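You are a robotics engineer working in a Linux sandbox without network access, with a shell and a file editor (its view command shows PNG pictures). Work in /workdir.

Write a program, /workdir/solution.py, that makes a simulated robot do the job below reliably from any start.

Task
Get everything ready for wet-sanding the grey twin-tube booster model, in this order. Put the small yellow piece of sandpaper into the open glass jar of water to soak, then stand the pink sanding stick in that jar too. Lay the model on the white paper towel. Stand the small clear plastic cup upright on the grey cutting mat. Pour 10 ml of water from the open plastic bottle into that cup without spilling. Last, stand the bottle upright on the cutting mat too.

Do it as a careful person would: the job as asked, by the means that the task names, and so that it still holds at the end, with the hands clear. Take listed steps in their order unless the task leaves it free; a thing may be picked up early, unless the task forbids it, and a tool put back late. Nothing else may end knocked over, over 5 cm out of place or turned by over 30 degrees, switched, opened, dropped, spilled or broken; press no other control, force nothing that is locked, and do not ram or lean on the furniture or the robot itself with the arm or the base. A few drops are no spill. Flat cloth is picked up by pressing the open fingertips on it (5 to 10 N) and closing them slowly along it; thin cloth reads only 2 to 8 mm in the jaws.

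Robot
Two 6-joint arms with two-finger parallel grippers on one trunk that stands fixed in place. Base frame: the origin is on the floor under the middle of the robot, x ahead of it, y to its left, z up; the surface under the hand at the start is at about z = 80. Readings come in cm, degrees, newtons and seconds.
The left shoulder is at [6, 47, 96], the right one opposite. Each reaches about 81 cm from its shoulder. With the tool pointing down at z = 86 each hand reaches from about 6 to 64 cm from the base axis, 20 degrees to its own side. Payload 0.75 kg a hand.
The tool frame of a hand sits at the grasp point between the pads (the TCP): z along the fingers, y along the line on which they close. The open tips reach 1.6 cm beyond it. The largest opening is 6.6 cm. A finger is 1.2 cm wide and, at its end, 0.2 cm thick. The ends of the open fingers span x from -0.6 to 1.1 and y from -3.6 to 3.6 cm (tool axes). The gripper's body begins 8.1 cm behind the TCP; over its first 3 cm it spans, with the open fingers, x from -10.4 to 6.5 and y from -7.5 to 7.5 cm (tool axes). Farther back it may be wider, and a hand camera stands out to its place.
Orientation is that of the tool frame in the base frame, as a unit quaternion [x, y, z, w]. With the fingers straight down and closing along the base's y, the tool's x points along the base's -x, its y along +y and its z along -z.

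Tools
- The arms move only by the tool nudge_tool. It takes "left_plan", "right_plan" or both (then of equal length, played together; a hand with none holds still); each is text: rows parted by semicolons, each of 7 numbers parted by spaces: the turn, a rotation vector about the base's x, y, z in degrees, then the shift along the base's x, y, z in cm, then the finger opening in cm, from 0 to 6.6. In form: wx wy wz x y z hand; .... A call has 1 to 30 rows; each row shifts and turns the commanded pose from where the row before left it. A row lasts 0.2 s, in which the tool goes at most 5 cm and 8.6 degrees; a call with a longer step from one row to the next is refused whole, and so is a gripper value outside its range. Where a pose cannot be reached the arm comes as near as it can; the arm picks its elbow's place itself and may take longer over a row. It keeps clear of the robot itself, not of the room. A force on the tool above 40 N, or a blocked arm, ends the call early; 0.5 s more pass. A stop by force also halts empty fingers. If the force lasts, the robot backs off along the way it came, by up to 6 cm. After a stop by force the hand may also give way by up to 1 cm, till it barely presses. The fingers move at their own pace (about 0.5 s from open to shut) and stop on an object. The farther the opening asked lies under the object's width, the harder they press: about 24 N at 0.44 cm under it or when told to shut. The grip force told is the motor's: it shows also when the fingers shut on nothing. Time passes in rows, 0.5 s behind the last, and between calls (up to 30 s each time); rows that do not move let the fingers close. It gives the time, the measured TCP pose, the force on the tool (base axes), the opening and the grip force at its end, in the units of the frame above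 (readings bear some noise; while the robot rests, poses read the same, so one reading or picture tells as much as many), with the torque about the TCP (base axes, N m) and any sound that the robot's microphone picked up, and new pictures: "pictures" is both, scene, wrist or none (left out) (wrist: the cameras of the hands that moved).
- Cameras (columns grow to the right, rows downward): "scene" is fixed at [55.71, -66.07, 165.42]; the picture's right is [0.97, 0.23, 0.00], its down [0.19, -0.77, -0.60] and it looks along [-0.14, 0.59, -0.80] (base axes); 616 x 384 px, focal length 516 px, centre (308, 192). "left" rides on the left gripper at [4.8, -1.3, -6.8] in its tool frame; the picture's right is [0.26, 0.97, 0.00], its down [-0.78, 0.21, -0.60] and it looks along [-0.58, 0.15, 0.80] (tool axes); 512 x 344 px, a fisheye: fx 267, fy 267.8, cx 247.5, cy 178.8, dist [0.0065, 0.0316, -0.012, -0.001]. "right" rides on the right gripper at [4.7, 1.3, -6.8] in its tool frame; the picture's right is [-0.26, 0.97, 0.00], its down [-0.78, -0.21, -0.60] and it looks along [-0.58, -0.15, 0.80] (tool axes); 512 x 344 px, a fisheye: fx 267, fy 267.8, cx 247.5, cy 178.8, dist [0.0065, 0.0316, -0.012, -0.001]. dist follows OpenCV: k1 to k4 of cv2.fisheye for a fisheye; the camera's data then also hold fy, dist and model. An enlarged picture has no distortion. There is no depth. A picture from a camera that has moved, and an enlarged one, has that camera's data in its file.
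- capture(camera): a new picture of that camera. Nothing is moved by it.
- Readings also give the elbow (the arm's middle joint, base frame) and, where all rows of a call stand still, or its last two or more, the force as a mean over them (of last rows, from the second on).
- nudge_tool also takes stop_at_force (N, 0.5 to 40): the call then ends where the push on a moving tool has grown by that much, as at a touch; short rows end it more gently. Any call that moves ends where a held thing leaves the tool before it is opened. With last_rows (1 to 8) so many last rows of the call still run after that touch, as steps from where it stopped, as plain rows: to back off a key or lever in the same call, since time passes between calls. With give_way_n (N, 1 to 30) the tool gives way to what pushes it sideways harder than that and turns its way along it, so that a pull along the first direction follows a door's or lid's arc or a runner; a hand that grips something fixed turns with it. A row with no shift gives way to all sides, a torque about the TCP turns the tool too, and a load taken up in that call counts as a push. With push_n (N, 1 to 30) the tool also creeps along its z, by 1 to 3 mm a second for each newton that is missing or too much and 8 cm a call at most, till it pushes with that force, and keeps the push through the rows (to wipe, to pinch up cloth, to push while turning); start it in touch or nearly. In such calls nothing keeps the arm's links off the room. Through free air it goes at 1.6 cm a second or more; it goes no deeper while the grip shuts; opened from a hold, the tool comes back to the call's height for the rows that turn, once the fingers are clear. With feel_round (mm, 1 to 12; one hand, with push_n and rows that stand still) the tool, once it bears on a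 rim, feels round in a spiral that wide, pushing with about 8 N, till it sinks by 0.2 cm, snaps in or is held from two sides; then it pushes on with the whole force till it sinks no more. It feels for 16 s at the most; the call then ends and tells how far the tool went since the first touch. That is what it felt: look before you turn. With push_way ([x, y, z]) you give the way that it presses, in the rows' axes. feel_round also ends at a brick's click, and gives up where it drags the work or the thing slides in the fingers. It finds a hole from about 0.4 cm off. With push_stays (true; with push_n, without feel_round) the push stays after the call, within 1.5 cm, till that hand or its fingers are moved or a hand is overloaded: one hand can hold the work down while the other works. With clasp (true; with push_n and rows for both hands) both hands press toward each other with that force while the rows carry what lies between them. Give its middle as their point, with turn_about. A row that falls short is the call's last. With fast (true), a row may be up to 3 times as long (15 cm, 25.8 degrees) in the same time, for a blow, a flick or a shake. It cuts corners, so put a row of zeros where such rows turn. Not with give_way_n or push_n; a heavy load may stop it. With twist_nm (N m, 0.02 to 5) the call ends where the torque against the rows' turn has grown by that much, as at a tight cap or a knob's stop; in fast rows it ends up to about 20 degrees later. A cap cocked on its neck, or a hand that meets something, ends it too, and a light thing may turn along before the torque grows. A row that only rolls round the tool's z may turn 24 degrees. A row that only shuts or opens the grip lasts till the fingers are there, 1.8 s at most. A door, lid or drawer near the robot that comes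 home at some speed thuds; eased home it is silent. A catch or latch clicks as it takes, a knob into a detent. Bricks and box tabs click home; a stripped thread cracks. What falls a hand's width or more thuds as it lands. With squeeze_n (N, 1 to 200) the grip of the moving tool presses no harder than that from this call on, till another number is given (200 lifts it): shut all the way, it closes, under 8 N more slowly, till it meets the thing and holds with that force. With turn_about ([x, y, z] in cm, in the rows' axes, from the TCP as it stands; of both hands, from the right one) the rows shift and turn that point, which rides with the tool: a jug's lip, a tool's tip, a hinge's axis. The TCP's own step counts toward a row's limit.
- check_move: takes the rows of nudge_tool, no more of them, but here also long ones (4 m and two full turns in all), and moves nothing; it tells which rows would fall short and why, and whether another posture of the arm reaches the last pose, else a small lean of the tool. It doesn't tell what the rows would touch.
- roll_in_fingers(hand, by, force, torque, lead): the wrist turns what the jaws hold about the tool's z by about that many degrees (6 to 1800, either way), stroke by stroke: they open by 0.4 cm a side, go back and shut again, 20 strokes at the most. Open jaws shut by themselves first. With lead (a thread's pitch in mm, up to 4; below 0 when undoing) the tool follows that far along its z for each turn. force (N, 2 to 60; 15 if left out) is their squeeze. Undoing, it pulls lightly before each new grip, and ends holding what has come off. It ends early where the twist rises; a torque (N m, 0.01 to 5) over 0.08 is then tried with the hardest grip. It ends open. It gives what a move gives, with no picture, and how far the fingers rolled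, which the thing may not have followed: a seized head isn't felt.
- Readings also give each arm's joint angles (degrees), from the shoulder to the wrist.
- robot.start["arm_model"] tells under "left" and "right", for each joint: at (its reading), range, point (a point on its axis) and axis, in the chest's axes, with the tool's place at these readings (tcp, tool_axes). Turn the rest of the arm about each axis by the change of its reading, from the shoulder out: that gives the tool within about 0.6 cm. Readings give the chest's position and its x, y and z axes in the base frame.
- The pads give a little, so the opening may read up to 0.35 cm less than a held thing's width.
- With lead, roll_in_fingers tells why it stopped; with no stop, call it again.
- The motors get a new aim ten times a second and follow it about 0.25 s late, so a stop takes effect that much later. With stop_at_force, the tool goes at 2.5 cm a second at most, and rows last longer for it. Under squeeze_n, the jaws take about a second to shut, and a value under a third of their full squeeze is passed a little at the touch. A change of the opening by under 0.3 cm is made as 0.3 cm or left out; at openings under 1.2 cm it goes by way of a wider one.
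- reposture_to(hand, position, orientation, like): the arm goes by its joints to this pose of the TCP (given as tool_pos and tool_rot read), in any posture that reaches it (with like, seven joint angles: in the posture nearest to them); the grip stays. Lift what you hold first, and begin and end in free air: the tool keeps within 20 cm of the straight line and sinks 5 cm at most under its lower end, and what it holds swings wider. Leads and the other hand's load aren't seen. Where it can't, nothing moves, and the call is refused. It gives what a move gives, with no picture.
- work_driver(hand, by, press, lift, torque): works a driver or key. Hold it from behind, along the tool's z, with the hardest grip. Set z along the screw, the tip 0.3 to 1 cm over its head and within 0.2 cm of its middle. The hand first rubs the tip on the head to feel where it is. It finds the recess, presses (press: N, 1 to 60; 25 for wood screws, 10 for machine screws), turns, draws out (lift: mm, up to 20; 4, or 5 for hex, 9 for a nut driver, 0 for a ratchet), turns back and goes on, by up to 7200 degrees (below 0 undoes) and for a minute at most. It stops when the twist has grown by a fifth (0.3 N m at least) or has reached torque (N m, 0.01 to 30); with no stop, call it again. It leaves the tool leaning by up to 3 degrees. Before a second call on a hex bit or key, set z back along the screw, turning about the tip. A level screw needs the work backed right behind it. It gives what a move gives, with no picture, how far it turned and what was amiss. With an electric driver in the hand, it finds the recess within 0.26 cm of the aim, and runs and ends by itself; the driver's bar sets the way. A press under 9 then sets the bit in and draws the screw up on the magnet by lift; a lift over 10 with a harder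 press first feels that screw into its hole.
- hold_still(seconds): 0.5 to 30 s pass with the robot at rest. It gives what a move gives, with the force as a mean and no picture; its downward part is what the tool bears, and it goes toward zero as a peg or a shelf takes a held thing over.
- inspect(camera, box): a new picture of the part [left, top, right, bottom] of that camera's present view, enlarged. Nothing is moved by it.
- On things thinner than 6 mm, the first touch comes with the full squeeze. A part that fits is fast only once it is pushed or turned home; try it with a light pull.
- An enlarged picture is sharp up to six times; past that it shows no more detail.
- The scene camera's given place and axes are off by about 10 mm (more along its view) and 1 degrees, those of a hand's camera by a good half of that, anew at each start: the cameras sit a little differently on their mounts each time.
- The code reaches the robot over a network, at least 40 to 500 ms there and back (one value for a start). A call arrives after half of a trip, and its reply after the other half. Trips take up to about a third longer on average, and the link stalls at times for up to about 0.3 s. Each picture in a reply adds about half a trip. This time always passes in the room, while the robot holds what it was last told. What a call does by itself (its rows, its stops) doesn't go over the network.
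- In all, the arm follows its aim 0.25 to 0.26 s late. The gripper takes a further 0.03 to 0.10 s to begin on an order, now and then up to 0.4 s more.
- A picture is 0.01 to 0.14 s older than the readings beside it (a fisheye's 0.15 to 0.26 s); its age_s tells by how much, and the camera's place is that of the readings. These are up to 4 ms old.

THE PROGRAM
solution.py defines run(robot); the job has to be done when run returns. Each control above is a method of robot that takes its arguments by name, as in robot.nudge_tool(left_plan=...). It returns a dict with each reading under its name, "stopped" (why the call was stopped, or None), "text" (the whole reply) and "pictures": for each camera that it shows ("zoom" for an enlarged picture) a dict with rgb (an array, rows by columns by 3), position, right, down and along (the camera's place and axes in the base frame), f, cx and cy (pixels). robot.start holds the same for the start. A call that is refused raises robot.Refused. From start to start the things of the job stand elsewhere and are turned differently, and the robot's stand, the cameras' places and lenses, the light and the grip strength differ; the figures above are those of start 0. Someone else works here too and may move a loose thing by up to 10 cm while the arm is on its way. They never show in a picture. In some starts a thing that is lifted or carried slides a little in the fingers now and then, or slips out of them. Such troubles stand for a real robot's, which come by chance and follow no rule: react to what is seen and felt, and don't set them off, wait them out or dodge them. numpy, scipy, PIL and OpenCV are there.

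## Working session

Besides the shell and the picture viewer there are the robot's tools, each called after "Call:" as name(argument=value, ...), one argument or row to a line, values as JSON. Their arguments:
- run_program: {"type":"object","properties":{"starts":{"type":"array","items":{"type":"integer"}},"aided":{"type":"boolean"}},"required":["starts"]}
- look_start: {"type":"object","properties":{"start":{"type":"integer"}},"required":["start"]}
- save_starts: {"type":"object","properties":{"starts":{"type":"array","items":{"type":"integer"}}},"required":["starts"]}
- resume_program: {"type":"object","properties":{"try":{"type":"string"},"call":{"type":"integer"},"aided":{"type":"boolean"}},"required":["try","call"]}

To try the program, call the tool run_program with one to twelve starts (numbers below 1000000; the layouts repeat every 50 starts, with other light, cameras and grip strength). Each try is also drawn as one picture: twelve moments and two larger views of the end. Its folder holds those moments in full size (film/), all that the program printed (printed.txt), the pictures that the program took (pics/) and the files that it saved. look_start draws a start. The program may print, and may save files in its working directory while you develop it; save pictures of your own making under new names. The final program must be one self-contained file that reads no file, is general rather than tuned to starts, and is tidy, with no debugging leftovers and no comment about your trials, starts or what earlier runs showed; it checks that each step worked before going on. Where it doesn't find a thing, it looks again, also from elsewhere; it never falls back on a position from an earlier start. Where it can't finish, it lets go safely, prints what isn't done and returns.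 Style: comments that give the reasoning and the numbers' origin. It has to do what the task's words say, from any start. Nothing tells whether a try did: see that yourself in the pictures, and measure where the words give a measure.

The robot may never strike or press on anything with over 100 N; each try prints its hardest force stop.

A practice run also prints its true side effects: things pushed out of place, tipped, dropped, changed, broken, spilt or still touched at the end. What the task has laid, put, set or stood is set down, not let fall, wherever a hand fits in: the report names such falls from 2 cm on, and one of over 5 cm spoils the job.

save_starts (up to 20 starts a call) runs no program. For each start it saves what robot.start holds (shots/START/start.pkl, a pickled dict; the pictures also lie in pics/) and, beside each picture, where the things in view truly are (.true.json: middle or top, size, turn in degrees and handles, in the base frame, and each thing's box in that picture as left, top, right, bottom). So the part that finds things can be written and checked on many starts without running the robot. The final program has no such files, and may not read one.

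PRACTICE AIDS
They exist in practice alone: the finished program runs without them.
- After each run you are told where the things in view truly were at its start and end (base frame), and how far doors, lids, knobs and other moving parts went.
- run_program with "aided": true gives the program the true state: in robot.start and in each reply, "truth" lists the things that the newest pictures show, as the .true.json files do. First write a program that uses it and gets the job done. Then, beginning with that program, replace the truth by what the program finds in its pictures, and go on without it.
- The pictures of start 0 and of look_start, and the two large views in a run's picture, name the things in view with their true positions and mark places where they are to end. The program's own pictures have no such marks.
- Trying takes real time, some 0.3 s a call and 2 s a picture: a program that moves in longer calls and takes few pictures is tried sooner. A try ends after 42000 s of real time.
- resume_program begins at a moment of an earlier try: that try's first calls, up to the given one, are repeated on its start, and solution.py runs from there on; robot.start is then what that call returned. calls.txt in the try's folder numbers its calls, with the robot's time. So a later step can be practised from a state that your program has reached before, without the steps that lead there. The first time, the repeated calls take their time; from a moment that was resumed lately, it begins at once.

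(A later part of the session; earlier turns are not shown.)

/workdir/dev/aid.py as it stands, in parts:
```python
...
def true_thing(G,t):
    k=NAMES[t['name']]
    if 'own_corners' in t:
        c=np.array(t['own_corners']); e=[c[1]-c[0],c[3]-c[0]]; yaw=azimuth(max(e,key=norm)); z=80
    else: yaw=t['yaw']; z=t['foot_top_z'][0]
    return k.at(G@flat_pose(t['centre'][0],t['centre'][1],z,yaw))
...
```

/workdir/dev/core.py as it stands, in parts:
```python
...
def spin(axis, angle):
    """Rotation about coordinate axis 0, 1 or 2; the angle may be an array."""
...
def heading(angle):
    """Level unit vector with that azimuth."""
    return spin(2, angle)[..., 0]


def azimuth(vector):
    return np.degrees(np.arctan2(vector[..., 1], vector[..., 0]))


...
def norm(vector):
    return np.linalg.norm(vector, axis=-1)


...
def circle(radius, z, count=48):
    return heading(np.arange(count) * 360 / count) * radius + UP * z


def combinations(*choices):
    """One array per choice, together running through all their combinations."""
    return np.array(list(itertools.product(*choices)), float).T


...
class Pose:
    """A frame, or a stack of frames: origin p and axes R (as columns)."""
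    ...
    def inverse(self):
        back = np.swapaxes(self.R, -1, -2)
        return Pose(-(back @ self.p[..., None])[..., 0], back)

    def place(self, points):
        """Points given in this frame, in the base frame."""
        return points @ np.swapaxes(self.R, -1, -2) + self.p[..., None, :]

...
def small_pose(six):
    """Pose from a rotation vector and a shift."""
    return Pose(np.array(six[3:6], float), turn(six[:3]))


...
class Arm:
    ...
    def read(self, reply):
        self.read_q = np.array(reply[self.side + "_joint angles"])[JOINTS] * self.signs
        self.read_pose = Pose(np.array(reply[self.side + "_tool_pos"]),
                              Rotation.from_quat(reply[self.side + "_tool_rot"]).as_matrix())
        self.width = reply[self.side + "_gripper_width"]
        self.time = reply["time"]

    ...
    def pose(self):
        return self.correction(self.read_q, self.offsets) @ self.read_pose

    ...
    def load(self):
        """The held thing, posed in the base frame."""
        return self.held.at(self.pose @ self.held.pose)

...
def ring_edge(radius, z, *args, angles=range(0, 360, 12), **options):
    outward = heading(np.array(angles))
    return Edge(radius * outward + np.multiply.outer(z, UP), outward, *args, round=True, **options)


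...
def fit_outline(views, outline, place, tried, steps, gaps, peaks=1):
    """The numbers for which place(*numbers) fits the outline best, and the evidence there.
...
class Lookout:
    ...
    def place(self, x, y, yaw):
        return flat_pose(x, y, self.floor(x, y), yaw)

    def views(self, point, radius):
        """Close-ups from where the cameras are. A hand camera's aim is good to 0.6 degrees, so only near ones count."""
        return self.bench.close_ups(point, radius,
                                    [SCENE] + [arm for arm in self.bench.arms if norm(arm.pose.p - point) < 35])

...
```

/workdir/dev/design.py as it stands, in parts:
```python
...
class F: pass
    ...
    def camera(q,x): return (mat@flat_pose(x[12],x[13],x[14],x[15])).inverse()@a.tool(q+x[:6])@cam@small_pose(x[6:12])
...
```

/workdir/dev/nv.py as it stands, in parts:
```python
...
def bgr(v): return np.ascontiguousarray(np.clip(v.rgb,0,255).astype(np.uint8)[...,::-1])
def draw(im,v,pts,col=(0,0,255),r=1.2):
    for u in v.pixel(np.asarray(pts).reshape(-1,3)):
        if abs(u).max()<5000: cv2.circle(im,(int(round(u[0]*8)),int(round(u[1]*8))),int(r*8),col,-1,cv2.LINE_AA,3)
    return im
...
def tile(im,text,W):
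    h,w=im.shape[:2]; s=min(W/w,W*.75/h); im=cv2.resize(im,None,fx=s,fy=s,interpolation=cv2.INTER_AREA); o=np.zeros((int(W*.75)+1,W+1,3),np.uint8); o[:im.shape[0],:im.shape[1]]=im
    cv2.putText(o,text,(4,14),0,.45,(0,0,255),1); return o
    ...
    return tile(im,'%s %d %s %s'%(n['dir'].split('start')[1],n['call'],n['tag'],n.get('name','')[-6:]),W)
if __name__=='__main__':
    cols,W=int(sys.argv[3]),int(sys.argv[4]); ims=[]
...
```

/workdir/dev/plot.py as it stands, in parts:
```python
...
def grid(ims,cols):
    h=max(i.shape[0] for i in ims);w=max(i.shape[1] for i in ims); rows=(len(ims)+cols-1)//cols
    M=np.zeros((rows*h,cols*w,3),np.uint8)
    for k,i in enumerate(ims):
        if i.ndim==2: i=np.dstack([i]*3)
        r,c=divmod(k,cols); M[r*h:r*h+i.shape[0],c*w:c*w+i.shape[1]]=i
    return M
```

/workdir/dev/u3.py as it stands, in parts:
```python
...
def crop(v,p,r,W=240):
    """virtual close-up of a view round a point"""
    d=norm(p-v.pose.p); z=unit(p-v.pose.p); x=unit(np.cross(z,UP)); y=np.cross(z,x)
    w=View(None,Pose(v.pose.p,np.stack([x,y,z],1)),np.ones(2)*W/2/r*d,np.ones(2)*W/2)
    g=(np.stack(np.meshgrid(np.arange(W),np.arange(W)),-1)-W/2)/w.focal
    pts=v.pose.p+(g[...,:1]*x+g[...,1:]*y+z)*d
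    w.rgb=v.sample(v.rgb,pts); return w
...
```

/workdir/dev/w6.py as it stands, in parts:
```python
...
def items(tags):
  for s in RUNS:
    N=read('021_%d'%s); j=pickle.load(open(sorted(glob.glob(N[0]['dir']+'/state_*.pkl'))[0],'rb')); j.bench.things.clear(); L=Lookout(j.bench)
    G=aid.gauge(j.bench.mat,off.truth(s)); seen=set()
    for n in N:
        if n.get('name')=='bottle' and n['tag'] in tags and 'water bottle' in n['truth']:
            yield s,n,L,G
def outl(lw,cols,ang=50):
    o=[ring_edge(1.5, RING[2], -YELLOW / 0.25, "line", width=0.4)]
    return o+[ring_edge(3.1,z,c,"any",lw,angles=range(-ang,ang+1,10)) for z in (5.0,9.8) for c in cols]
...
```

```bash
cd /workdir/dev; cat > w7.py <<'E'
from w6 import *
ol=outl(.25,[LIGHT/.06,TINT/.02])
for s,n,L,G in items(('own',)):
    t=aid.true_thing(G,n['truth']['water bottle']); V=views(n)
    if not V or s not in(2,4,6,11,10): continue
    v=V[0]; w=heading(azimuth(t.pose.p-v.pose.p)); p=n['thing'].pose.p
    best,sure=fit_outline(V,ol,flat_pose,p+combinations(*[np.arange(-1,1.1,.25)]*3).T,(1,1,1),(0.2,0.12,0.07)); d=best-t.pose.p
    print('%2d %3d %5.2f %5.2f %5.2f ev %.2f'%(s,n['call'],d@w,d@np.cross(UP,w),d[2],sure),end=' | ')
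print()
ims=[]
for s,n,L,G in items(('gauge',)):
    V=views(n); T=n['truth']['water bottle']; th=n['thing']; own=[v for v in V if v.pose.p[2]<150 and norm(v.pose.p-th.middle)<12]
    if not own: print(s,n['call'],'no own'); continue
    j=L.bench; arm=[a for a in j.arms if 1][0]
    # tool pose from own camera
    cands=[own[0].pose@(a.camera@small_pose(a.mount)).inverse() for a in j.arms]
    tool=min(cands,key=lambda P:abs((P.inverse()@th.pose).p[1])+abs((P.inverse()@th.pose).R[1,2])*10) if 0 else None
    print(s,n['call'],len(V),own[0].focal,own[0].rgb.shape,T['centre'],th.middle,n['best'].round(1))
    if len(ims)<12 and s in(2,6,10,27): ims.append(tile(draw(bgr(own[0]),own[0],th.pose.place(np.vstack([circle(3.1,5),circle(3.1,9.8),circle(1.5,15.2)]))),'%d %d'%(s,n['call']),400))
cv2.imwrite('m.png',grid(ims,4))
E
python3 w7.py
```

```text
 2 224  1.02  0.03  0.30 ev 0.61 |  2 229 -0.14  0.06 -0.04 ev 0.75 |  2 271 -0.17  0.08 -0.00 ev 0.64 |  2 276 -0.18  0.09 -0.00 ev 0.75 |  4 232 -0.26  0.00  0.10 ev 0.71 |  4 237 -0.26  0.01  0.05 ev 0.73 |  4 268 -0.26 -0.00  0.35 ev 0.71 |  4 273 -0.23 -0.05  0.32 ev 0.77 |  6 283 -0.16 -0.07 -0.05 ev 0.59 |  6 288 -0.10 -0.12 -0.04 ev 0.67 |  6 340 -0.14 -0.14 -0.04 ev 0.62 |  6 345 -0.12 -0.17 -0.04 ev 0.68 | 10 208 -0.37 -0.17  0.06 ev 0.72 | 10 213 -0.28 -0.21  0.04 ev 0.76 | 11 225 -0.39 -0.07  0.14 ev 0.65 | 11 230 -0.39 -0.06  0.05 ev 0.76 | 
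1 313 3 [274.1 274.1] (512, 512, 3) [34.7, 11.3, 91.6] [34.58 11.19 91.62] [0.1 1.8]
1 320 3 [280.1 280.1] (512, 512, 3) [47.7, -6.8, 90.3] [47.66 -6.77 90.42] [ 0.  -0.5]
1 334 2 [280.1 280.1] (512, 512, 3) [57.3, -5.3, 92.0] [57.27 -5.29 92.14] [-0.1 -1.1]
2 237 2 [241.1 241.1] (512, 512, 3) [45.6, 12.7, 92.3] [45.14 12.74 92.21] [0.  1.3]
2 246 2 [245. 245.] (512, 512, 3) [45.7, 12.4, 91.5] [45.26 12.49 91.54] [-0.1 -0.3]
2 286 2 [236.5 236.5] (512, 512, 3) [45.8, 12.9, 92.4] [45.47 12.88 92.26] [0.2 1.7]
2 295 3 [243. 243.] (512, 512, 3) [54.2, -16.2, 90.1] [ 54.   -16.18  90.35] [-0.1  0. ]
2 309 2 [243. 243.] (512, 512, 3) [62.1, -12.9, 91.8] [ 61.8  -12.86  92.12] [-0.2  0. ]
4 244 2 [259.4 259.4] (512, 512, 3) [43.7, 12.8, 91.7] [43.94 12.62 91.66] [-0.1 -0.5]
4 248 2 [259.4 259.4] (512, 512, 3) [31.6, 1.7, 92.1] [31.84  1.68 92.07] [-0.1 -1. ]
4 284 no own
4 290 2 [263.4 263.4] (512, 512, 3) [60.6, -12.8, 90.2] [ 60.68 -13.82  90.04] [ 0.3 -0.5]
4 303 2 [264.9 264.9] (512, 512, 3) [55.8, -14.2, 92.2] [ 55.76 -15.18  92.31] [-0.1  0.5]
5 216 2 [272.4 272.4] (512, 512, 3) [46.4, 19.5, 91.6] [46.55 19.94 91.65] [0.  0.6]
5 222 3 [274.7 274.7] (512, 512, 3) [47.7, -2.2, 89.8] [48.18 -1.69 89.76] [ 0.  -0.4]
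5 235 2 [274.7 274.7] (512, 512, 3) [55.8, -5.0, 92.1] [56.32 -4.39 92.1 ] [0.1 0. ]
6 300 no own
6 304 no own
6 316 no own
6 358 2 [258.1 258.1] (512, 512, 3) [42.0, -3.5, 92.0] [42.35 -3.69 91.95] [0.2 0.5]
6 362 2 [262.2 262.2] (512, 512, 3) [61.9, -0.2, 91.2] [62.37 -0.48 91.49] [-0.3 -1.8]
8 245 2 [255.8 255.8] (512, 512, 3) [44.8, 12.7, 91.6] [43.81 13.31 91.58] [0.1 1. ]
8 251 3 [255.8 255.8] (512, 512, 3) [57.0, -3.2, 90.6] [56.14 -2.5  90.59] [0.2 1. ]
8 264 2 [255.8 255.8] (512, 512, 3) [57.2, -3.6, 92.2] [56.37 -2.8  92.22] [-0.1  0.5]
10 222 2 [273.4 273.4] (512, 512, 3) [40.9, 22.4, 91.5] [41.33 22.92 91.51] [0.2 1.1]
10 228 3 [273.4 273.4] (512, 512, 3) [46.6, -0.3, 89.5] [48.08  0.29 90.  ] [-0.3 -9.2]
10 237 no own
10 250 no own
11 239 no own
11 245 2 [261.3 261.3] (512, 512, 3) [58.6, -14.4, 90.2] [ 58.29 -15.08  90.18] [ 0.2 -1.9]
11 259 no own
27 246 2 [286.9 286.9] (512, 512, 3) [38.3, 3.3, 88.7] [38.45  3.44 92.09] [ -3.1 -20.5]
27 251 2 [208. 208.] (512, 512, 3) [38.7, 3.8, 92.4] [38.77  3.22 92.44] [-0.   0.2]
27 286 2 [272.4 272.4] (512, 512, 3) [38.3, 5.0, 91.9] [38.41  5.28 91.91] [0. 0.]
27 291 2 [272.4 272.4] (512, 512, 3) [57.8, 11.8, 90.4] [57.83 12.01 90.47] [-0.4  2. ]
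27 303 2 [271.5 271.5] (512, 512, 3) [61.9, 4.9, 92.4] [62.07  4.89 92.04] [-0.1 -2. ]
```

View /workdir/dev/m.png

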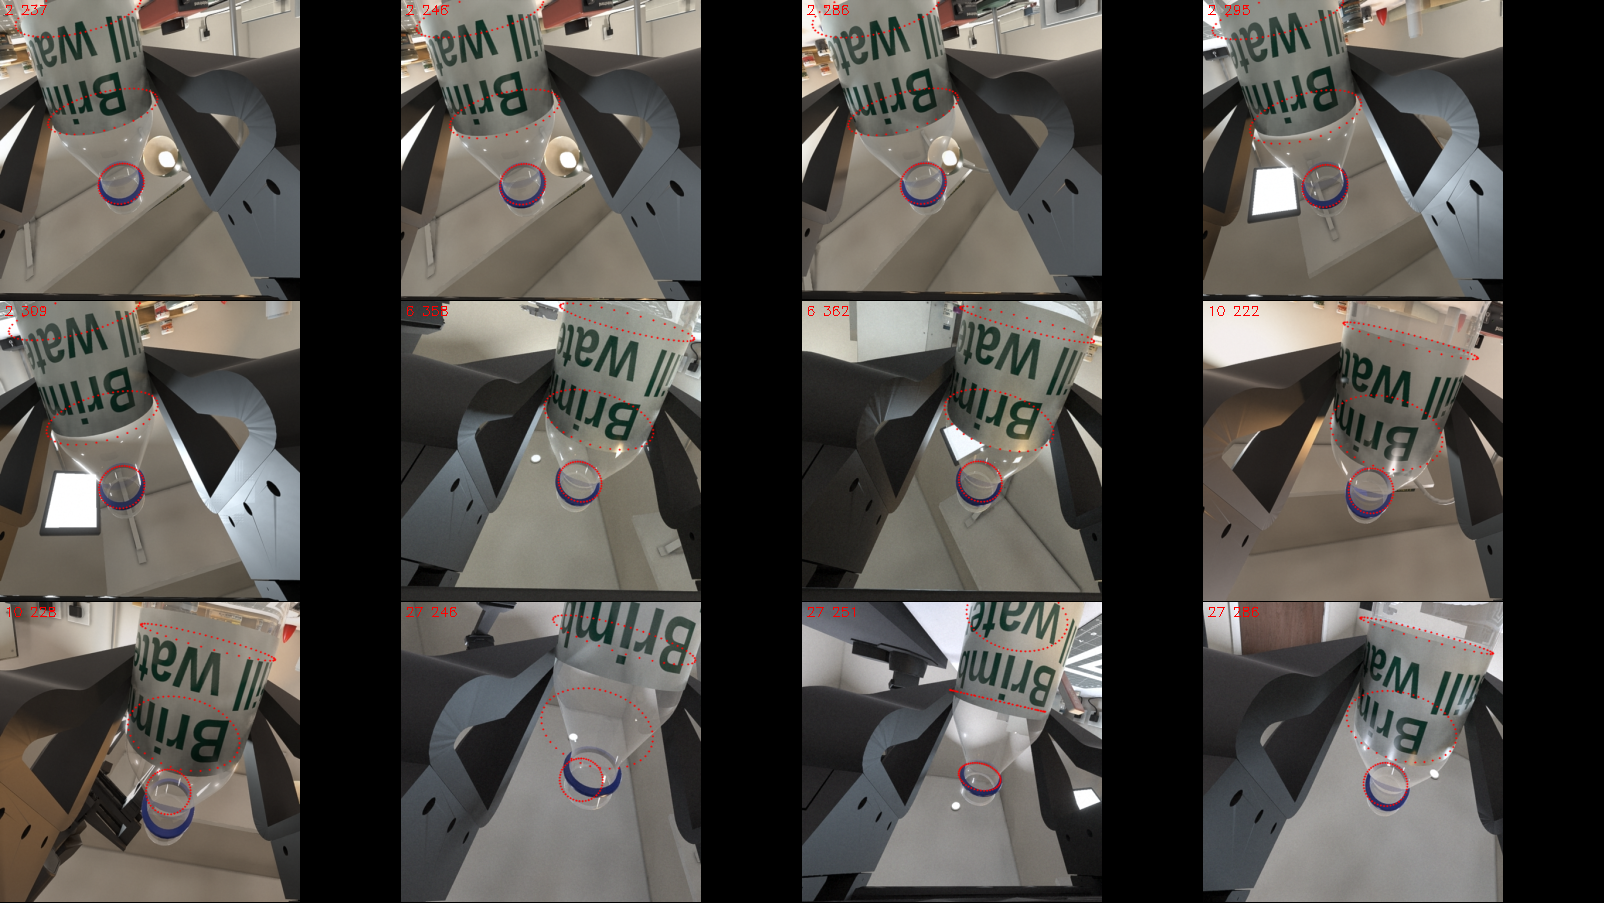

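```bash
cd /workdir/dev; cat > w8.py <<'E'
from w6 import *
def outl(z1=5.0,z2=9.8,r=3.1):
    o=[ring_edge(1.5, RING[2], -YELLOW / 0.25, "line", width=0.4)]
    return o+[ring_edge(r,z,c,"any",.25,angles=range(-50,51,10)) for z in (z1,z2) for c in (LIGHT/.06,TINT/.02)]
for s,n,L,G in items(('gauge',)):
    V=views(n); T=n['truth']['water bottle']; th=n['thing']
    own=sorted(V,key=lambda v:norm(v.pose.p-th.middle))[0]
    side=[m for m in read('021_%d'%s) if m['tag']=='width' and m['call']<=n['call']][-1]['side']
    c=th.pose.inverse().place(own.pose.p[None])[0]; cy=-1.3 if side=='left' else 1.3
    # tool z roughly from camera to axis, tool x down => y = z cross x
    a=azimuth(-c); best=None
    for da in np.arange(-20,20,.2):
        z=heading(a+da); y=np.cross(z,-UP)
        e=abs(c@y-cy)
        if best is None or e<best[0]: best=(e,z,y)
    F=th.pose@Pose(UP*7.5,np.stack([-UP,best[2],best[1]],1)); h=F.inverse()@th.pose
    def place(slide,depth,swing): return F@Pose(np.stack([slide,0*slide,depth],-1),spin(1,swing))@h
    tried=combinations(np.arange(-4,4.1,.4),np.arange(-2,2.1,.4),np.arange(-24,25,3)).T
    t0=time.process_time(); b,sure=fit_outline([own],outl(),place,tried,(1,1,7),(0.25,0.15,0.08),3)
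    m=th.at(place(*b[:,None])[0]); tc=G.place(np.array([T['centre']]))[0]; d=F.R.T@(m.middle-tc)
    tt=np.degrees(np.arccos(np.clip((T['foot_top_z'][1]-T['foot_top_z'][0])/16.3,-1,1)))
    print(s,n['call'],b.round(1),'%.2f'%sure,'err down/side/along',d,'tilt %.0f'%np.degrees(np.arccos(m.pose.R[2,2])),T['foot_top_z'],T.get('tilt',''),'%.1fs'%(time.process_time()-t0))
print(T)
E
python3 w8.py
```

```text
1 313 [-0.2  1.2 -7.4] 0.61 err down/side/along [-0.22  0.03  0.8 ] tilt 7 [83.5, 99.8] 0 0.2s
1 320 [-0.   1.  -8.3] 0.57 err down/side/along [-0.12 -0.05  0.71] tilt 8 [82.0, 98.6] 2 0.2s
1 334 [-0.   1.1 -9.1] 0.64 err down/side/along [-0.13 -0.06  0.77] tilt 9 [83.7, 100.3] 3 0.2s
2 237 [-0.6  0.9 -1.7] 0.58 err down/side/along [-0.46  0.06  0.64] tilt 2 [84.1, 100.5] 0 0.2s
2 246 [-0.5  0.8 -2.7] 0.56 err down/side/along [-0.45  0.1   0.56] tilt 2 [83.3, 99.7] 1 0.2s
2 286 [-0.7  0.9 -1.8] 0.68 err down/side/along [-0.46 -0.03  0.68] tilt 2 [84.2, 100.5] 0 0.2s
2 295 [-0.4  0.9 -3.1] 0.69 err down/side/along [-0.56 -0.08  0.67] tilt 2 [81.8, 98.3] 1 0.2s
2 309 [-0.4  0.9 -3. ] 0.68 err down/side/along [-0.63 -0.12  0.58] tilt 3 [83.5, 100.1] 2 0.2s
4 244 [-0.7  0.3  0.7] 0.51 err down/side/along [-0.72  0.01  0.3 ] tilt 1 [83.5, 99.9] 1 0.3s
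4 248 [-0.8  0.5 -0.4] 0.49 err down/side/along [-0.85  0.1   0.46] tilt 1 [83.9, 100.3] 0 0.2s
4 284 [ 1.4  0.5 24.9] 0.31 err down/side/along [1.29 0.27 0.09] tilt 25 [83.7, 100.0] 0 0.2s
4 290 [-0.2  0.5 -4.4] 0.62 err down/side/along [-0.14 -0.05 -0.24] tilt 3 [81.8, 98.6] 4 0.2s
4 303 [ 0.1  0.6 -3.4] 0.59 err down/side/along [-0.13 -0.1  -0.18] tilt 4 [83.8, 100.7] 4 0.2s
5 216 [-0.2  1.  -6.3] 0.63 err down/side/along [-0.24  0.05  0.67] tilt 5 [83.4, 99.8] 1 0.2s
5 222 [-0.3  1.1 -7.5] 0.56 err down/side/along [-0.24  0.01  0.81] tilt 7 [81.6, 98.0] 0 0.2s
5 235 [-0.4 -0.2  2.8] 0.63 err down/side/along [-0.42 -0.06 -0.33] tilt 3 [83.9, 100.3] 1 0.2s
6 300 [ 3.2  2.2 28.7] 0.21 err down/side/along [3.26 0.42 2.24] tilt 28 [83.7, 100.0] 1 0.2s
6 304 [-4.   0.3 23.5] 0.27 err down/side/along [-3.81  0.2   0.27] tilt 23 [82.0, 99.2] 8 0.2s
6 316 [ 0.6  2.  -7.7] 0.53 err down/side/along [0.91 0.36 1.69] tilt 7 [84.0, 101.1] 7 0.2s
6 358 [-0.9  0.8 -2.9] 0.51 err down/side/along [-0.84 -0.03  0.92] tilt 3 [83.8, 100.2] 0 0.2s
6 362 [-1.1 -0.6 10.1] 0.53 err down/side/along [-1.39 -0.01 -0.29] tilt 11 [83.1, 99.4] 0 0.2s
8 245 [-0.1  0.  -0.2] 0.64 err down/side/along [ 0.03  0.14 -0.04] tilt 0 [83.4, 99.8] 0 0.2s
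8 251 [-0.4 -0.5  6.3] 0.52 err down/side/along [-0.35  0.12 -0.58] tilt 7 [82.4, 98.7] 0 0.2s
8 264 [-0.   0.1 -0.4] 0.62 err down/side/along [ 0.    0.13 -0.01] tilt 0 [84.0, 100.3] 0 0.2s
10 222 [-0.7  0.3  1.3] 0.62 err down/side/along [-0.77 -0.06  0.26] tilt 2 [83.3, 99.7] 1 0.2s
10 228 [-0.3 -0.1 -5.1] 0.56 err down/side/along [-0.9  -0.02  0.56] tilt 5 [81.1, 97.9] 4 0.2s
10 237 [ 0.4  0.7 -1.6] 0.65 err down/side/along [ 0.36 -0.32  0.03] tilt 2 [82.2, 99.1] 5 0.2s
10 250 [ 2.8  2.7 -2.9] 0.68 err down/side/along [2.75 0.71 2.72] tilt 3 [83.6, 100.6] 5 0.2s
11 239 [ 2.8  2.3 27.7] 0.33 err down/side/along [2.8  0.36 2.1 ] tilt 28 [83.8, 100.1] 0 0.2s
11 245 [-0.   0.2 -3.8] 0.61 err down/side/along [ 0.04  0.02 -0.35] tilt 3 [81.9, 98.6] 4 0.2s
11 259 [ -3.   -1.3 -10.8] 0.22 err down/side/along [-3.1   0.12 -1.86] tilt 11 [84.0, 100.6] 2 0.2s
27 246 [  3.3   0.2 -13.7] 0.39 err down/side/along [-0.11 -0.03  0.21] tilt 13 [79.8, 97.7] 14 0.2s
27 251 [-0.3 -0.2  4.2] 0.40 err down/side/along [-0.31 -0.11  0.72] tilt 4 [83.9, 101.0] 6 0.2s
27 286 [ 0.   0.4 -2.8] 0.42 err down/side/along [-0.01 -0.03  0.38] tilt 2 [83.7, 100.1] 1 0.2s
27 291 [ 0.5  0.8 -8.9] 0.37 err down/side/along [ 0.45 -0.16  0.82] tilt 9 [82.2, 98.6] 0 0.2s
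27 303 [-0.5 -0.9  2.9] 0.36 err down/side/along [-0.18 -0.3  -0.52] tilt 3 [84.0, 100.7] 3 0.2s
{'name': 'water bottle', 'centre': [61.9, 4.9, 92.4], 'size': [6.2, 6.2, 16.3], 'yaw': -55.0, 'tilt': 3, 'foot_top_z': [84.0, 100.7]}
```

```bash
cd /workdir/dev; grep -n "name=sandpaper" ../runs/021_start17/log.txt | grep -v width | cut -c1-160 | tail -32; python3 nv.py 021_17 "name=='sandpaper' and tag in('own','closer') and call>80" 6 300
```

```text
78:    # track name=sandpaper thing=[ 33.19 -16.22  80.  ]-122 stayed=[ 33.26 -16.3   80.  ]-122/1.09 moved=[ 33.22 -16.3   80.  ]-123/1.09
80:    # own name=sandpaper thing=[ 33.26 -16.3   80.  ]-122 stayed=[ 33.16 -16.37  80.  ]-122/0.86
87:    # track name=sandpaper thing=[ 33.16 -16.37  80.  ]-122 stayed=[ 33.23 -16.3   80.  ]-122/1.07 moved=[ 33.23 -16.3   80.  ]-122/1.07
89:    # own name=sandpaper thing=[ 33.23 -16.3   80.  ]-122 stayed=[ 33.15 -16.38  80.  ]-122/0.85
92:    # at name=sandpaper miss=[0.01 0.05 0.14] thing=[ 33.15 -16.38  80.  ]-122
123:    # down name=sandpaper miss=[0.05 0.03 0.03]
142:    # survey name=sandpaper moved=[ 32.38 -16.3   80.  ]-141/0.76
149:    # track name=sandpaper thing=[ 32.38 -16.3   80.  ]-141 stayed=[ 32.83 -16.52  80.  ]-124/0.68 moved=[ 32.86 -16.52  80.  ]-123/0.69
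151:    # own name=sandpaper thing=[ 32.83 -16.52  80.  ]-124 stayed=[ 32.88 -16.4   80.  ]-124/0.45
158:    # track name=sandpaper thing=[ 32.88 -16.4   80.  ]-124 stayed=[ 32.8  -16.55  80.  ]-122/0.78 moved=[ 32.44 -16.25  80.  ]-141/0.77
160:    # own name=sandpaper thing=[ 32.8  -16.55  80.  ]-122 stayed=[ 32.76 -16.5   80.  ]-125/0.64
167:    # track name=sandpaper thing=[ 32.76 -16.5   80.  ]-125 stayed=[ 32.46 -16.28  80.  ]-140/0.77 moved=[ 32.76 -16.59  80.  ]57/0.78
169:    # own name=sandpaper thing=[ 32.46 -16.28  80.  ]-140 stayed=[ 32.21 -16.05  80.  ]-135/0.60
172:    # at name=sandpaper miss=[0.18 0.06 0.17] thing=[ 32.21 -16.05  80.  ]-135
203:    # down name=sandpaper miss=[-0.06  0.02  0.02]
222:    # survey name=sandpaper moved=[ 32.84 -16.9   80.  ]-150/0.62
229:    # track name=sandpaper thing=[ 32.84 -16.9   80.  ]-150 stayed=[ 33.13 -16.68  80.  ]-150/0.60 moved=[ 33.11 -16.68  80.  ]-151/0.60
231:    # own name=sandpaper thing=[ 33.13 -16.68  80.  ]-150 stayed=[ 32.69 -16.68  80.  ]-160/0.28
238:    # track name=sandpaper thing=[ 33.13 -16.68  80.  ]-150 stayed=[ 33.13 -16.69  80.  ]-150/0.60 moved=[ 33.19 -16.71  80.  ]-150/0.59
240:    # own name=sandpaper thing=[ 33.13 -16.69  80.  ]-150 stayed=[ 32.99 -16.64  80.  ]-161/0.39
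247:    # track name=sandpaper thing=[ 32.99 -16.64  80.  ]-161 stayed=[ 33.13 -16.71  80.  ]-152/0.58 moved=[ 33.13 -16.69  80.  ]30/0.58
249:    # own name=sandpaper thing=[ 33.13 -16.71  80.  ]-152 stayed=[ 32.86 -16.59  80.  ]-161/0.41
253:    # at name=sandpaper miss=[-0.07  0.2   0.11] thing=[ 32.86 -16.59  80.  ]-161
283:    # survey name=sandpaper moved=[ 34.63 -15.15  80.  ]90/0.67
290:    # track name=sandpaper thing=[ 34.63 -15.15  80.  ]90 stayed=[ 34.63 -15.22  80.  ]92/0.65 moved=[ 34.91 -14.95  80.  ]62/0.66
292:    # own name=sandpaper thing=[ 34.63 -15.22  80.  ]92 stayed=[ 34.63 -15.51  80.  ]90/0.33
299:    # track name=sandpaper thing=[ 34.63 -15.22  80.  ]92 stayed=[ 34.63 -15.    80.  ]94/0.59 moved=[ 34.63 -15.    80.  ]94/0.58
301:    # own name=sandpaper thing=[ 34.63 -15.    80.  ]94 stayed=[ 34.67 -15.33  80.  ]91/0.36
308:    # track name=sandpaper thing=[ 34.67 -15.33  80.  ]91 stayed=[ 34.6  -15.04  80.  ]96/0.49 moved=[ 34.6  -15.04  80.  ]96/0.49
310:    # own name=sandpaper thing=[ 34.6  -15.04  80.  ]96 stayed=[ 34.63 -15.41  80.  ]94/0.35
318:    # at name=sandpaper miss=[ 0.02 -0.08  0.11] thing=[ 34.63 -15.41  80.  ]94
348:    # survey name=sandpaper moved=[ 36.28 -14.03  80.  ]-131/0.66
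9
```

View /workdir/dev/m.png

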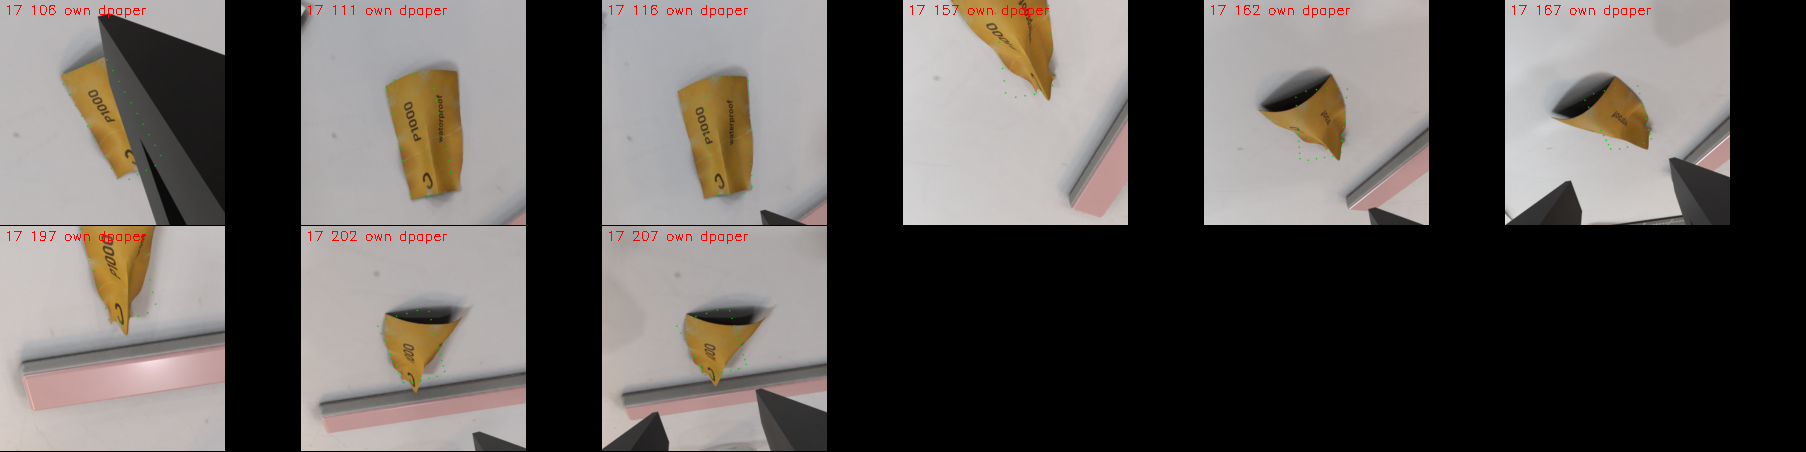

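```bash
cd /workdir/runs; n=$(grep -n "no free way" 021_start2/log.txt | cut -d: -f1); sed -n $((n-12)),$((n+3))p 021_start2/log.txt | cut -c1-170; grep -n "# at name=bottle" 021_start2/log.txt;  n=$(grep -n "cannot be brought" 021_start6/log.txt | cut -d: -f1); sed -n $((n-22)),$((n+1))p 021_start6/log.txt | grep -v inspect | cut -c1-170; cd ../dev; cat > w9.py <<'E'
from harness import *
j=pickle.load(open('/workdir/runs/021_start2/state_216.pkl','rb'))
for n,t in j.things.items(): print(n,t.pose.p,t.pose.R[:,0])
E
python3 w9.py
```

```text
232 429.5 real 816 +2.5 nudge_tool  right rows 7 pos [46.07, 12.18, 87.93] F [-11.2, -21.3, 4.7] w 6.37  
    # at name=bottle miss=[-0.1  -0.13 -0.18] thing=[45.18 12.71 80.  ]
233 431.7 real 819 +3.1 nudge_tool  right rows 6 pos [46.14, 12.27, 87.95] F [-10.5, -20.7, 5.7] w 5.45  
    # width name=bottle width=5.45 side=right
234 433.5 real 822 +3.3 nudge_tool  right rows 5 pos [46.08, 12.34, 91.93] F [0.5, 0.0, -10.9] w 5.45  
235 434.5 real 824 +1.6 nudge_tool  right rows 1 pos [46.09, 12.34, 92.01] F [0.9, 1.0, -11.0] w 5.45  
    # width name=bottle width=5.45 side=right
236 434.5 real 825 +1.4 inspect scene   
237 434.5 real 827 +2.0 inspect right   
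    # gauge name=bottle thing=[45.11 12.77 84.06] best=[0.   1.32] before=0.79 moved=[44.94 12.68 84.07]/1.10
238 441.0 real 837 +8.9 nudge_tool  left rows 18 pos [37.05, 12.97, 118.81] F [-14.2, 7.1, -10.1] w 6.59  
239 445.2 real 845 +7.9 nudge_tool  left rows 17 pos [54.43, 4.34, 105.19] F [22.1, -11.4, 6.2] w 6.59  
  >> trying again, as the right arm has no free way
240 449.5 real 853 +7.4 nudge_tool  left rows 16 pos [36.09, 14.0, 119.47] F [14.3, -8.8, 10.3] w 6.59  
241 453.5 real 860 +6.9 nudge_tool  left rows 16 pos [18.12, 32.94, 116.11] F [6.7, -3.2, 8.5] w 6.59  
242 454.8 real 862 +1.9 nudge_tool  right rows 1 pos [46.24, 12.42, 93.22] F [4.1, 8.2, -6.6] w 5.45  
349:    # at name=bottle miss=[-0.1  -0.13 -0.18] thing=[45.18 12.71 80.  ]
419:    # at name=bottle miss=[-0.03  0.04 -0.06] thing=[45.44 12.93 80.  ]
    # gauge name=bottle thing=[41.97 -4.87 83.66] best=[-0.24 -7.18] before=0.07 moved=[42.14 -5.8  83.4 ]/0.64
301 441.4 real 886 +11.8 nudge_tool  right rows 26 pos [51.72, -13.0, 96.87] F [2.1, 0.8, 6.0] w 6.55  
302 446.6 real 896 +9.8 nudge_tool  left rows 23 pos [60.24, 4.53, 89.99] F [3.3, -1.9, 4.1] w 5.19  
303 447.4 real 898 +1.8 nudge_tool  left rows 1 pos [60.22, 4.54, 89.89] F [4.1, -1.6, 4.0] w 5.19  
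    # width name=bottle width=5.19 side=left
    # gauge name=bottle thing=[59.72  4.56 82.24] best=[ 0.78 10.86] before=0.10 moved=[59.3   5.75 83.25]/0.35
    # track name=jar thing=[ 42.72 -20.3   80.  ] stayed=[ 42.8  -20.45  80.  ]/0.31 moved=[ 42.8  -20.43  80.  ]/0.31
    # track name=cup thing=[54.44 -1.95 80.2 ] stayed=[54.44 -1.95 80.2 ]/0.96 moved=[64.17  8.47 80.  ]/0.37
    # own name=cup thing=[54.44 -1.95 80.2 ] stayed=[54.47 -2.   80.2 ]/0.86
    # cup thing=[54.47 -2.   80.2 ] stayed=[54.47 -2.   80.2 ]/0.87 tilt=0.00 time=447.40
    # level content=10.51 clear=0.92
310 455.8 real 921 +11.0 nudge_tool  left rows 28 pos [60.07, 4.49, 89.48] F [1.7, -0.8, 3.5] w 5.19  
311 460.6 real 930 +8.8 nudge_tool  left rows 21 pos [60.31, 4.24, 90.28] F [-22.4, 10.1, 1.6] w 5.19  
  >> poured 10.0 ml
312 466.2 real 939 +8.4 nudge_tool  right rows 25 pos [17.98, -33.32, 115.68] F [7.3, 3.1, 8.0] w 6.55  
  >> trying again, as the bottle cannot be brought to its place as it is held
313 467.1 real 940 +1.4 nudge_tool  left rows 1 pos [60.39, 4.26, 90.28] F [-10.7, 5.7, 1.2] w 5.19  
bottle [45.22 12.78 80.  ] [1. 0. 0.]
jar [44.04 -2.93 80.  ] [1. 0. 0.]
paper towel [ 41.09 -36.96  80.  ] [-0.06  1.    0.  ]
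sanding stick [42.42 -2.73 86.58] [ 0.58 -0.07 -0.81]
model [ 41.24 -36.73  80.  ] [-0.13  0.99  0.  ]
cup [55.61 -8.06 80.2 ] [0.67 0.74 0.  ]
```

```bash
cd /workdir/dev; cat > w10.py <<'E'
from nv import *
from u3 import crop
import sys
def waterline(bottle,lack):
    tilt,toward=np.degrees(np.arccos(bottle.R[2,2])),azimuth(bottle.R[:,2]); pose,up=Pose(bottle.p,spin(2,toward)@spin(1,tilt)),spin(1,tilt)[2]
    cells=int(np.interp(tilt+lack,BRIM_TILTS,BRIM_CELLS)); level=np.sort(BOTTLE_CELLS@up)[min(cells,len(BOTTLE_CELLS)-1)]
    around=heading(np.arange(0,360,8)); along=np.arange(0,16.3,.02); wall=around[:,None]*np.interp(along,*BOTTLE_INSIDE)[:,None]+along[:,None]*UP
    pts=[l[np.argmin(abs((l-LIP)@up-level))] for l in wall if abs((l-LIP)@up-level).min()<.05]
    return pose.place(np.array(pts).reshape(-1,3)),cells*.008
if __name__=='__main__':
  ims=[]
  for run in sys.argv[1].split(','):
    for n in read(run):
        if n['tag']=='neck' and (len(sys.argv)<5 or eval(sys.argv[4],dict(n=n))):
            v=views(n)[0]; b=n['moved'][0]; w=crop(v,b.pose.p+12*b.pose.R[:,2],6,int(sys.argv[3])); w.rgb=np.clip((w.rgb-w.rgb.mean())*1.3+140,0,255); pts,ml=waterline(b.pose,n['lack'])
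            im=draw(bgr(w),w,pts,r=1); cv2.putText(im,'%s %d t%.0f on%.1f c%.2f %.0fml'%(run[4:],n['call'],n['tilt'],n['tilt']+n['lack'],n['clear'],ml),(3,14),0,.45,(0,0,255),1); ims.append(im)
  cv2.imwrite('m.png',grid(ims[:24],int(sys.argv[2])))
E
python3 w10.py 021_1,021_2,021_4,021_5,021_6,021_8,021_10,021_11,021_27,020_3 5 360
```

```text
(no output)
```

View /workdir/dev/m.png

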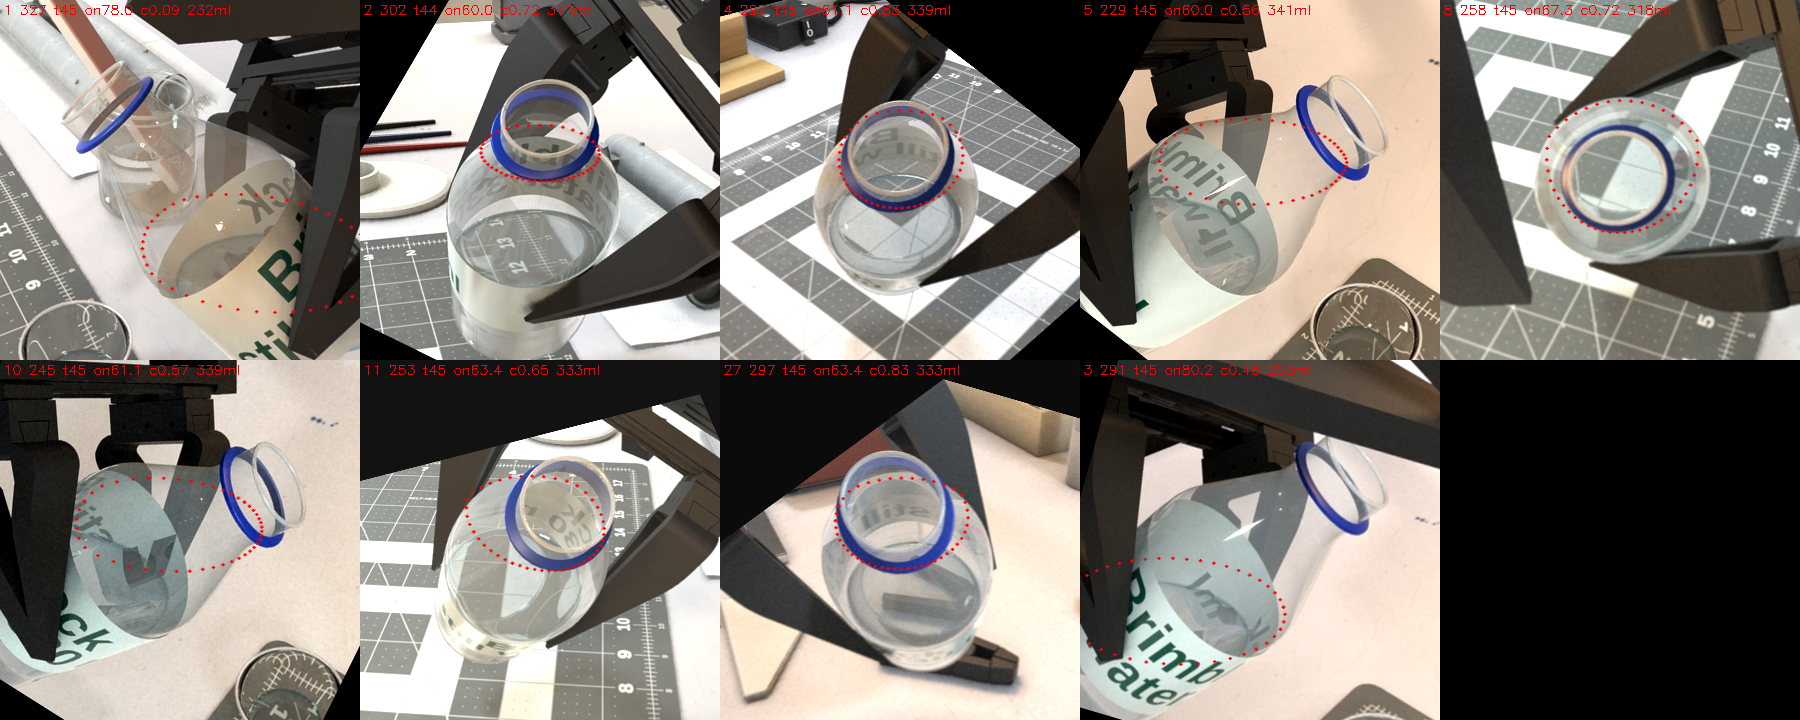

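```bash
cd /workdir/dev; cat > w11.py <<'E'
from nv import *
import sys
for d in sorted(glob.glob('/workdir/runs/%s_start*'%sys.argv[1])):
    s=d.split('start')[1]; o=s+': '
    for n in read(sys.argv[1]+'_'+s):
        if n['tag']=='paper': o+='paper %d %.2f; '%(len(n['spots']),n['share'])
        if n['tag']=='stick': o+='stick %.2f %s; '%(n['moved'][1],n['best'].round())
        if n['tag']=='gauge' and n['name']!='bottle': o+='g %s %.2f/%.2f; '%(n['best'].round(1),n['moved'][1],n['before'])
        if n['tag']=='track' and n['name']=='jar' and n['call']<135 and n['stayed'][1]>0.01: o+='j%.2f '%n['stayed'][1]
    print(o[:330])
E
python3 w11.py 021
```

```text
0: j0.98 j1.00 j0.95 j0.78 j0.68 paper 168 1.00; j0.75 j0.72 j0.73 g [ 0.2 -1.1] 0.73/0.55; g [0.  0.6] 0.90/0.82; j0.69 stick 0.73 [164.  27.]; 
1: j0.65 j0.67 j0.67 j0.74 j0.75 paper 171 1.00; j0.33 j0.31 j0.31 g [0.1 0.5] 0.77/0.71; g [0.1 0. ] 0.77/0.74; j0.62 stick 0.53 [311.  40.]; j0.27 j0.25 
10: j0.88 j0.97 j0.99 j0.64 j0.72 paper 176 1.00; j0.55 j0.55 j0.54 g [-0.2  0.5] 0.64/0.47; g [-0.2  0.1] 0.73/0.68; j0.57 stick 0.62 [289.  30.]; j0.28 
11: j0.91 j0.72 j0.68 j0.71 j0.73 paper 168 1.00; j0.62 j0.64 j0.62 g [-0.2 -0. ] 0.57/0.50; g [ 0.1 -0.5] 0.78/0.72; j0.63 stick 0.76 [302.  40.]; 
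17: j0.38 j0.22 j0.18 j0.42 j0.24 j0.70 paper 0 0.00; j0.61 paper 0 0.00; j0.38 j0.15 j0.24 j0.42 paper 0 0.00; paper 0 0.00; paper 0 0.00; paper 0 0.00; paper 0 0.00; paper 0 0.00; 
2: j0.66 j0.66 j0.66 j0.80 j0.68 paper 153 1.00; j0.45 j0.44 j0.45 g [-0.3  0.5] 0.59/0.44; g [-0.4 -6.1] 0.44/0.18; j0.45 stick 0.77 [173.  35.]; 
27: j0.67 j0.62 j0.63 j0.76 j0.68 paper 156 1.00; j0.23 j0.23 j0.23 g [-0.   0.5] 0.73/0.72; g [-0.1  0. ] 0.73/0.73; stick 0.47 [69. 24.]; 
29: j0.68 j0.68 j0.68 j0.76 j0.78 paper 213 1.00; j0.69 j0.66 j0.65 g [ 0.2 -0.5] 0.68/0.43; g [-0.   0.6] 0.47/0.46; j0.69 stick 0.69 [325.  39.]; j0.35 
4: j0.75 j0.76 j0.75 j0.78 j0.72 paper 162 1.00; j0.67 j0.67 j0.67 g [-0.1  0. ] 0.55/0.51; g [-0.2 -1.9] 0.38/0.37; j0.70 stick 0.26 [183.  35.]; stick 0.67 [180.  52.]; 
5: j0.90 j0.92 j0.71 j0.80 j0.77 paper 100 1.00; j0.09 j0.08 j0.09 g [-0.1  0.5] 0.49/0.48; g [-0.1  4.1] 0.62/0.36; j0.72 stick 0.68 [293.  44.]; j0.42 
6: j0.66 j0.67 j0.66 j0.71 j0.76 paper 159 1.00; j0.54 j0.54 j0.54 g [-0.1 -1.1] 0.56/0.49; g [-0.1  3.5] 0.72/0.34; j0.59 stick 0.71 [308.  34.]; j0.28 
8: j0.88 j0.66 j0.66 j0.76 j0.73 paper 133 1.00; j0.58 j0.58 j0.56 g [0.1 0.5] 0.73/0.63; g [-0.1 -0.5] 0.63/0.58; j0.63 stick 0.77 [313.  34.]; j0.31 
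```

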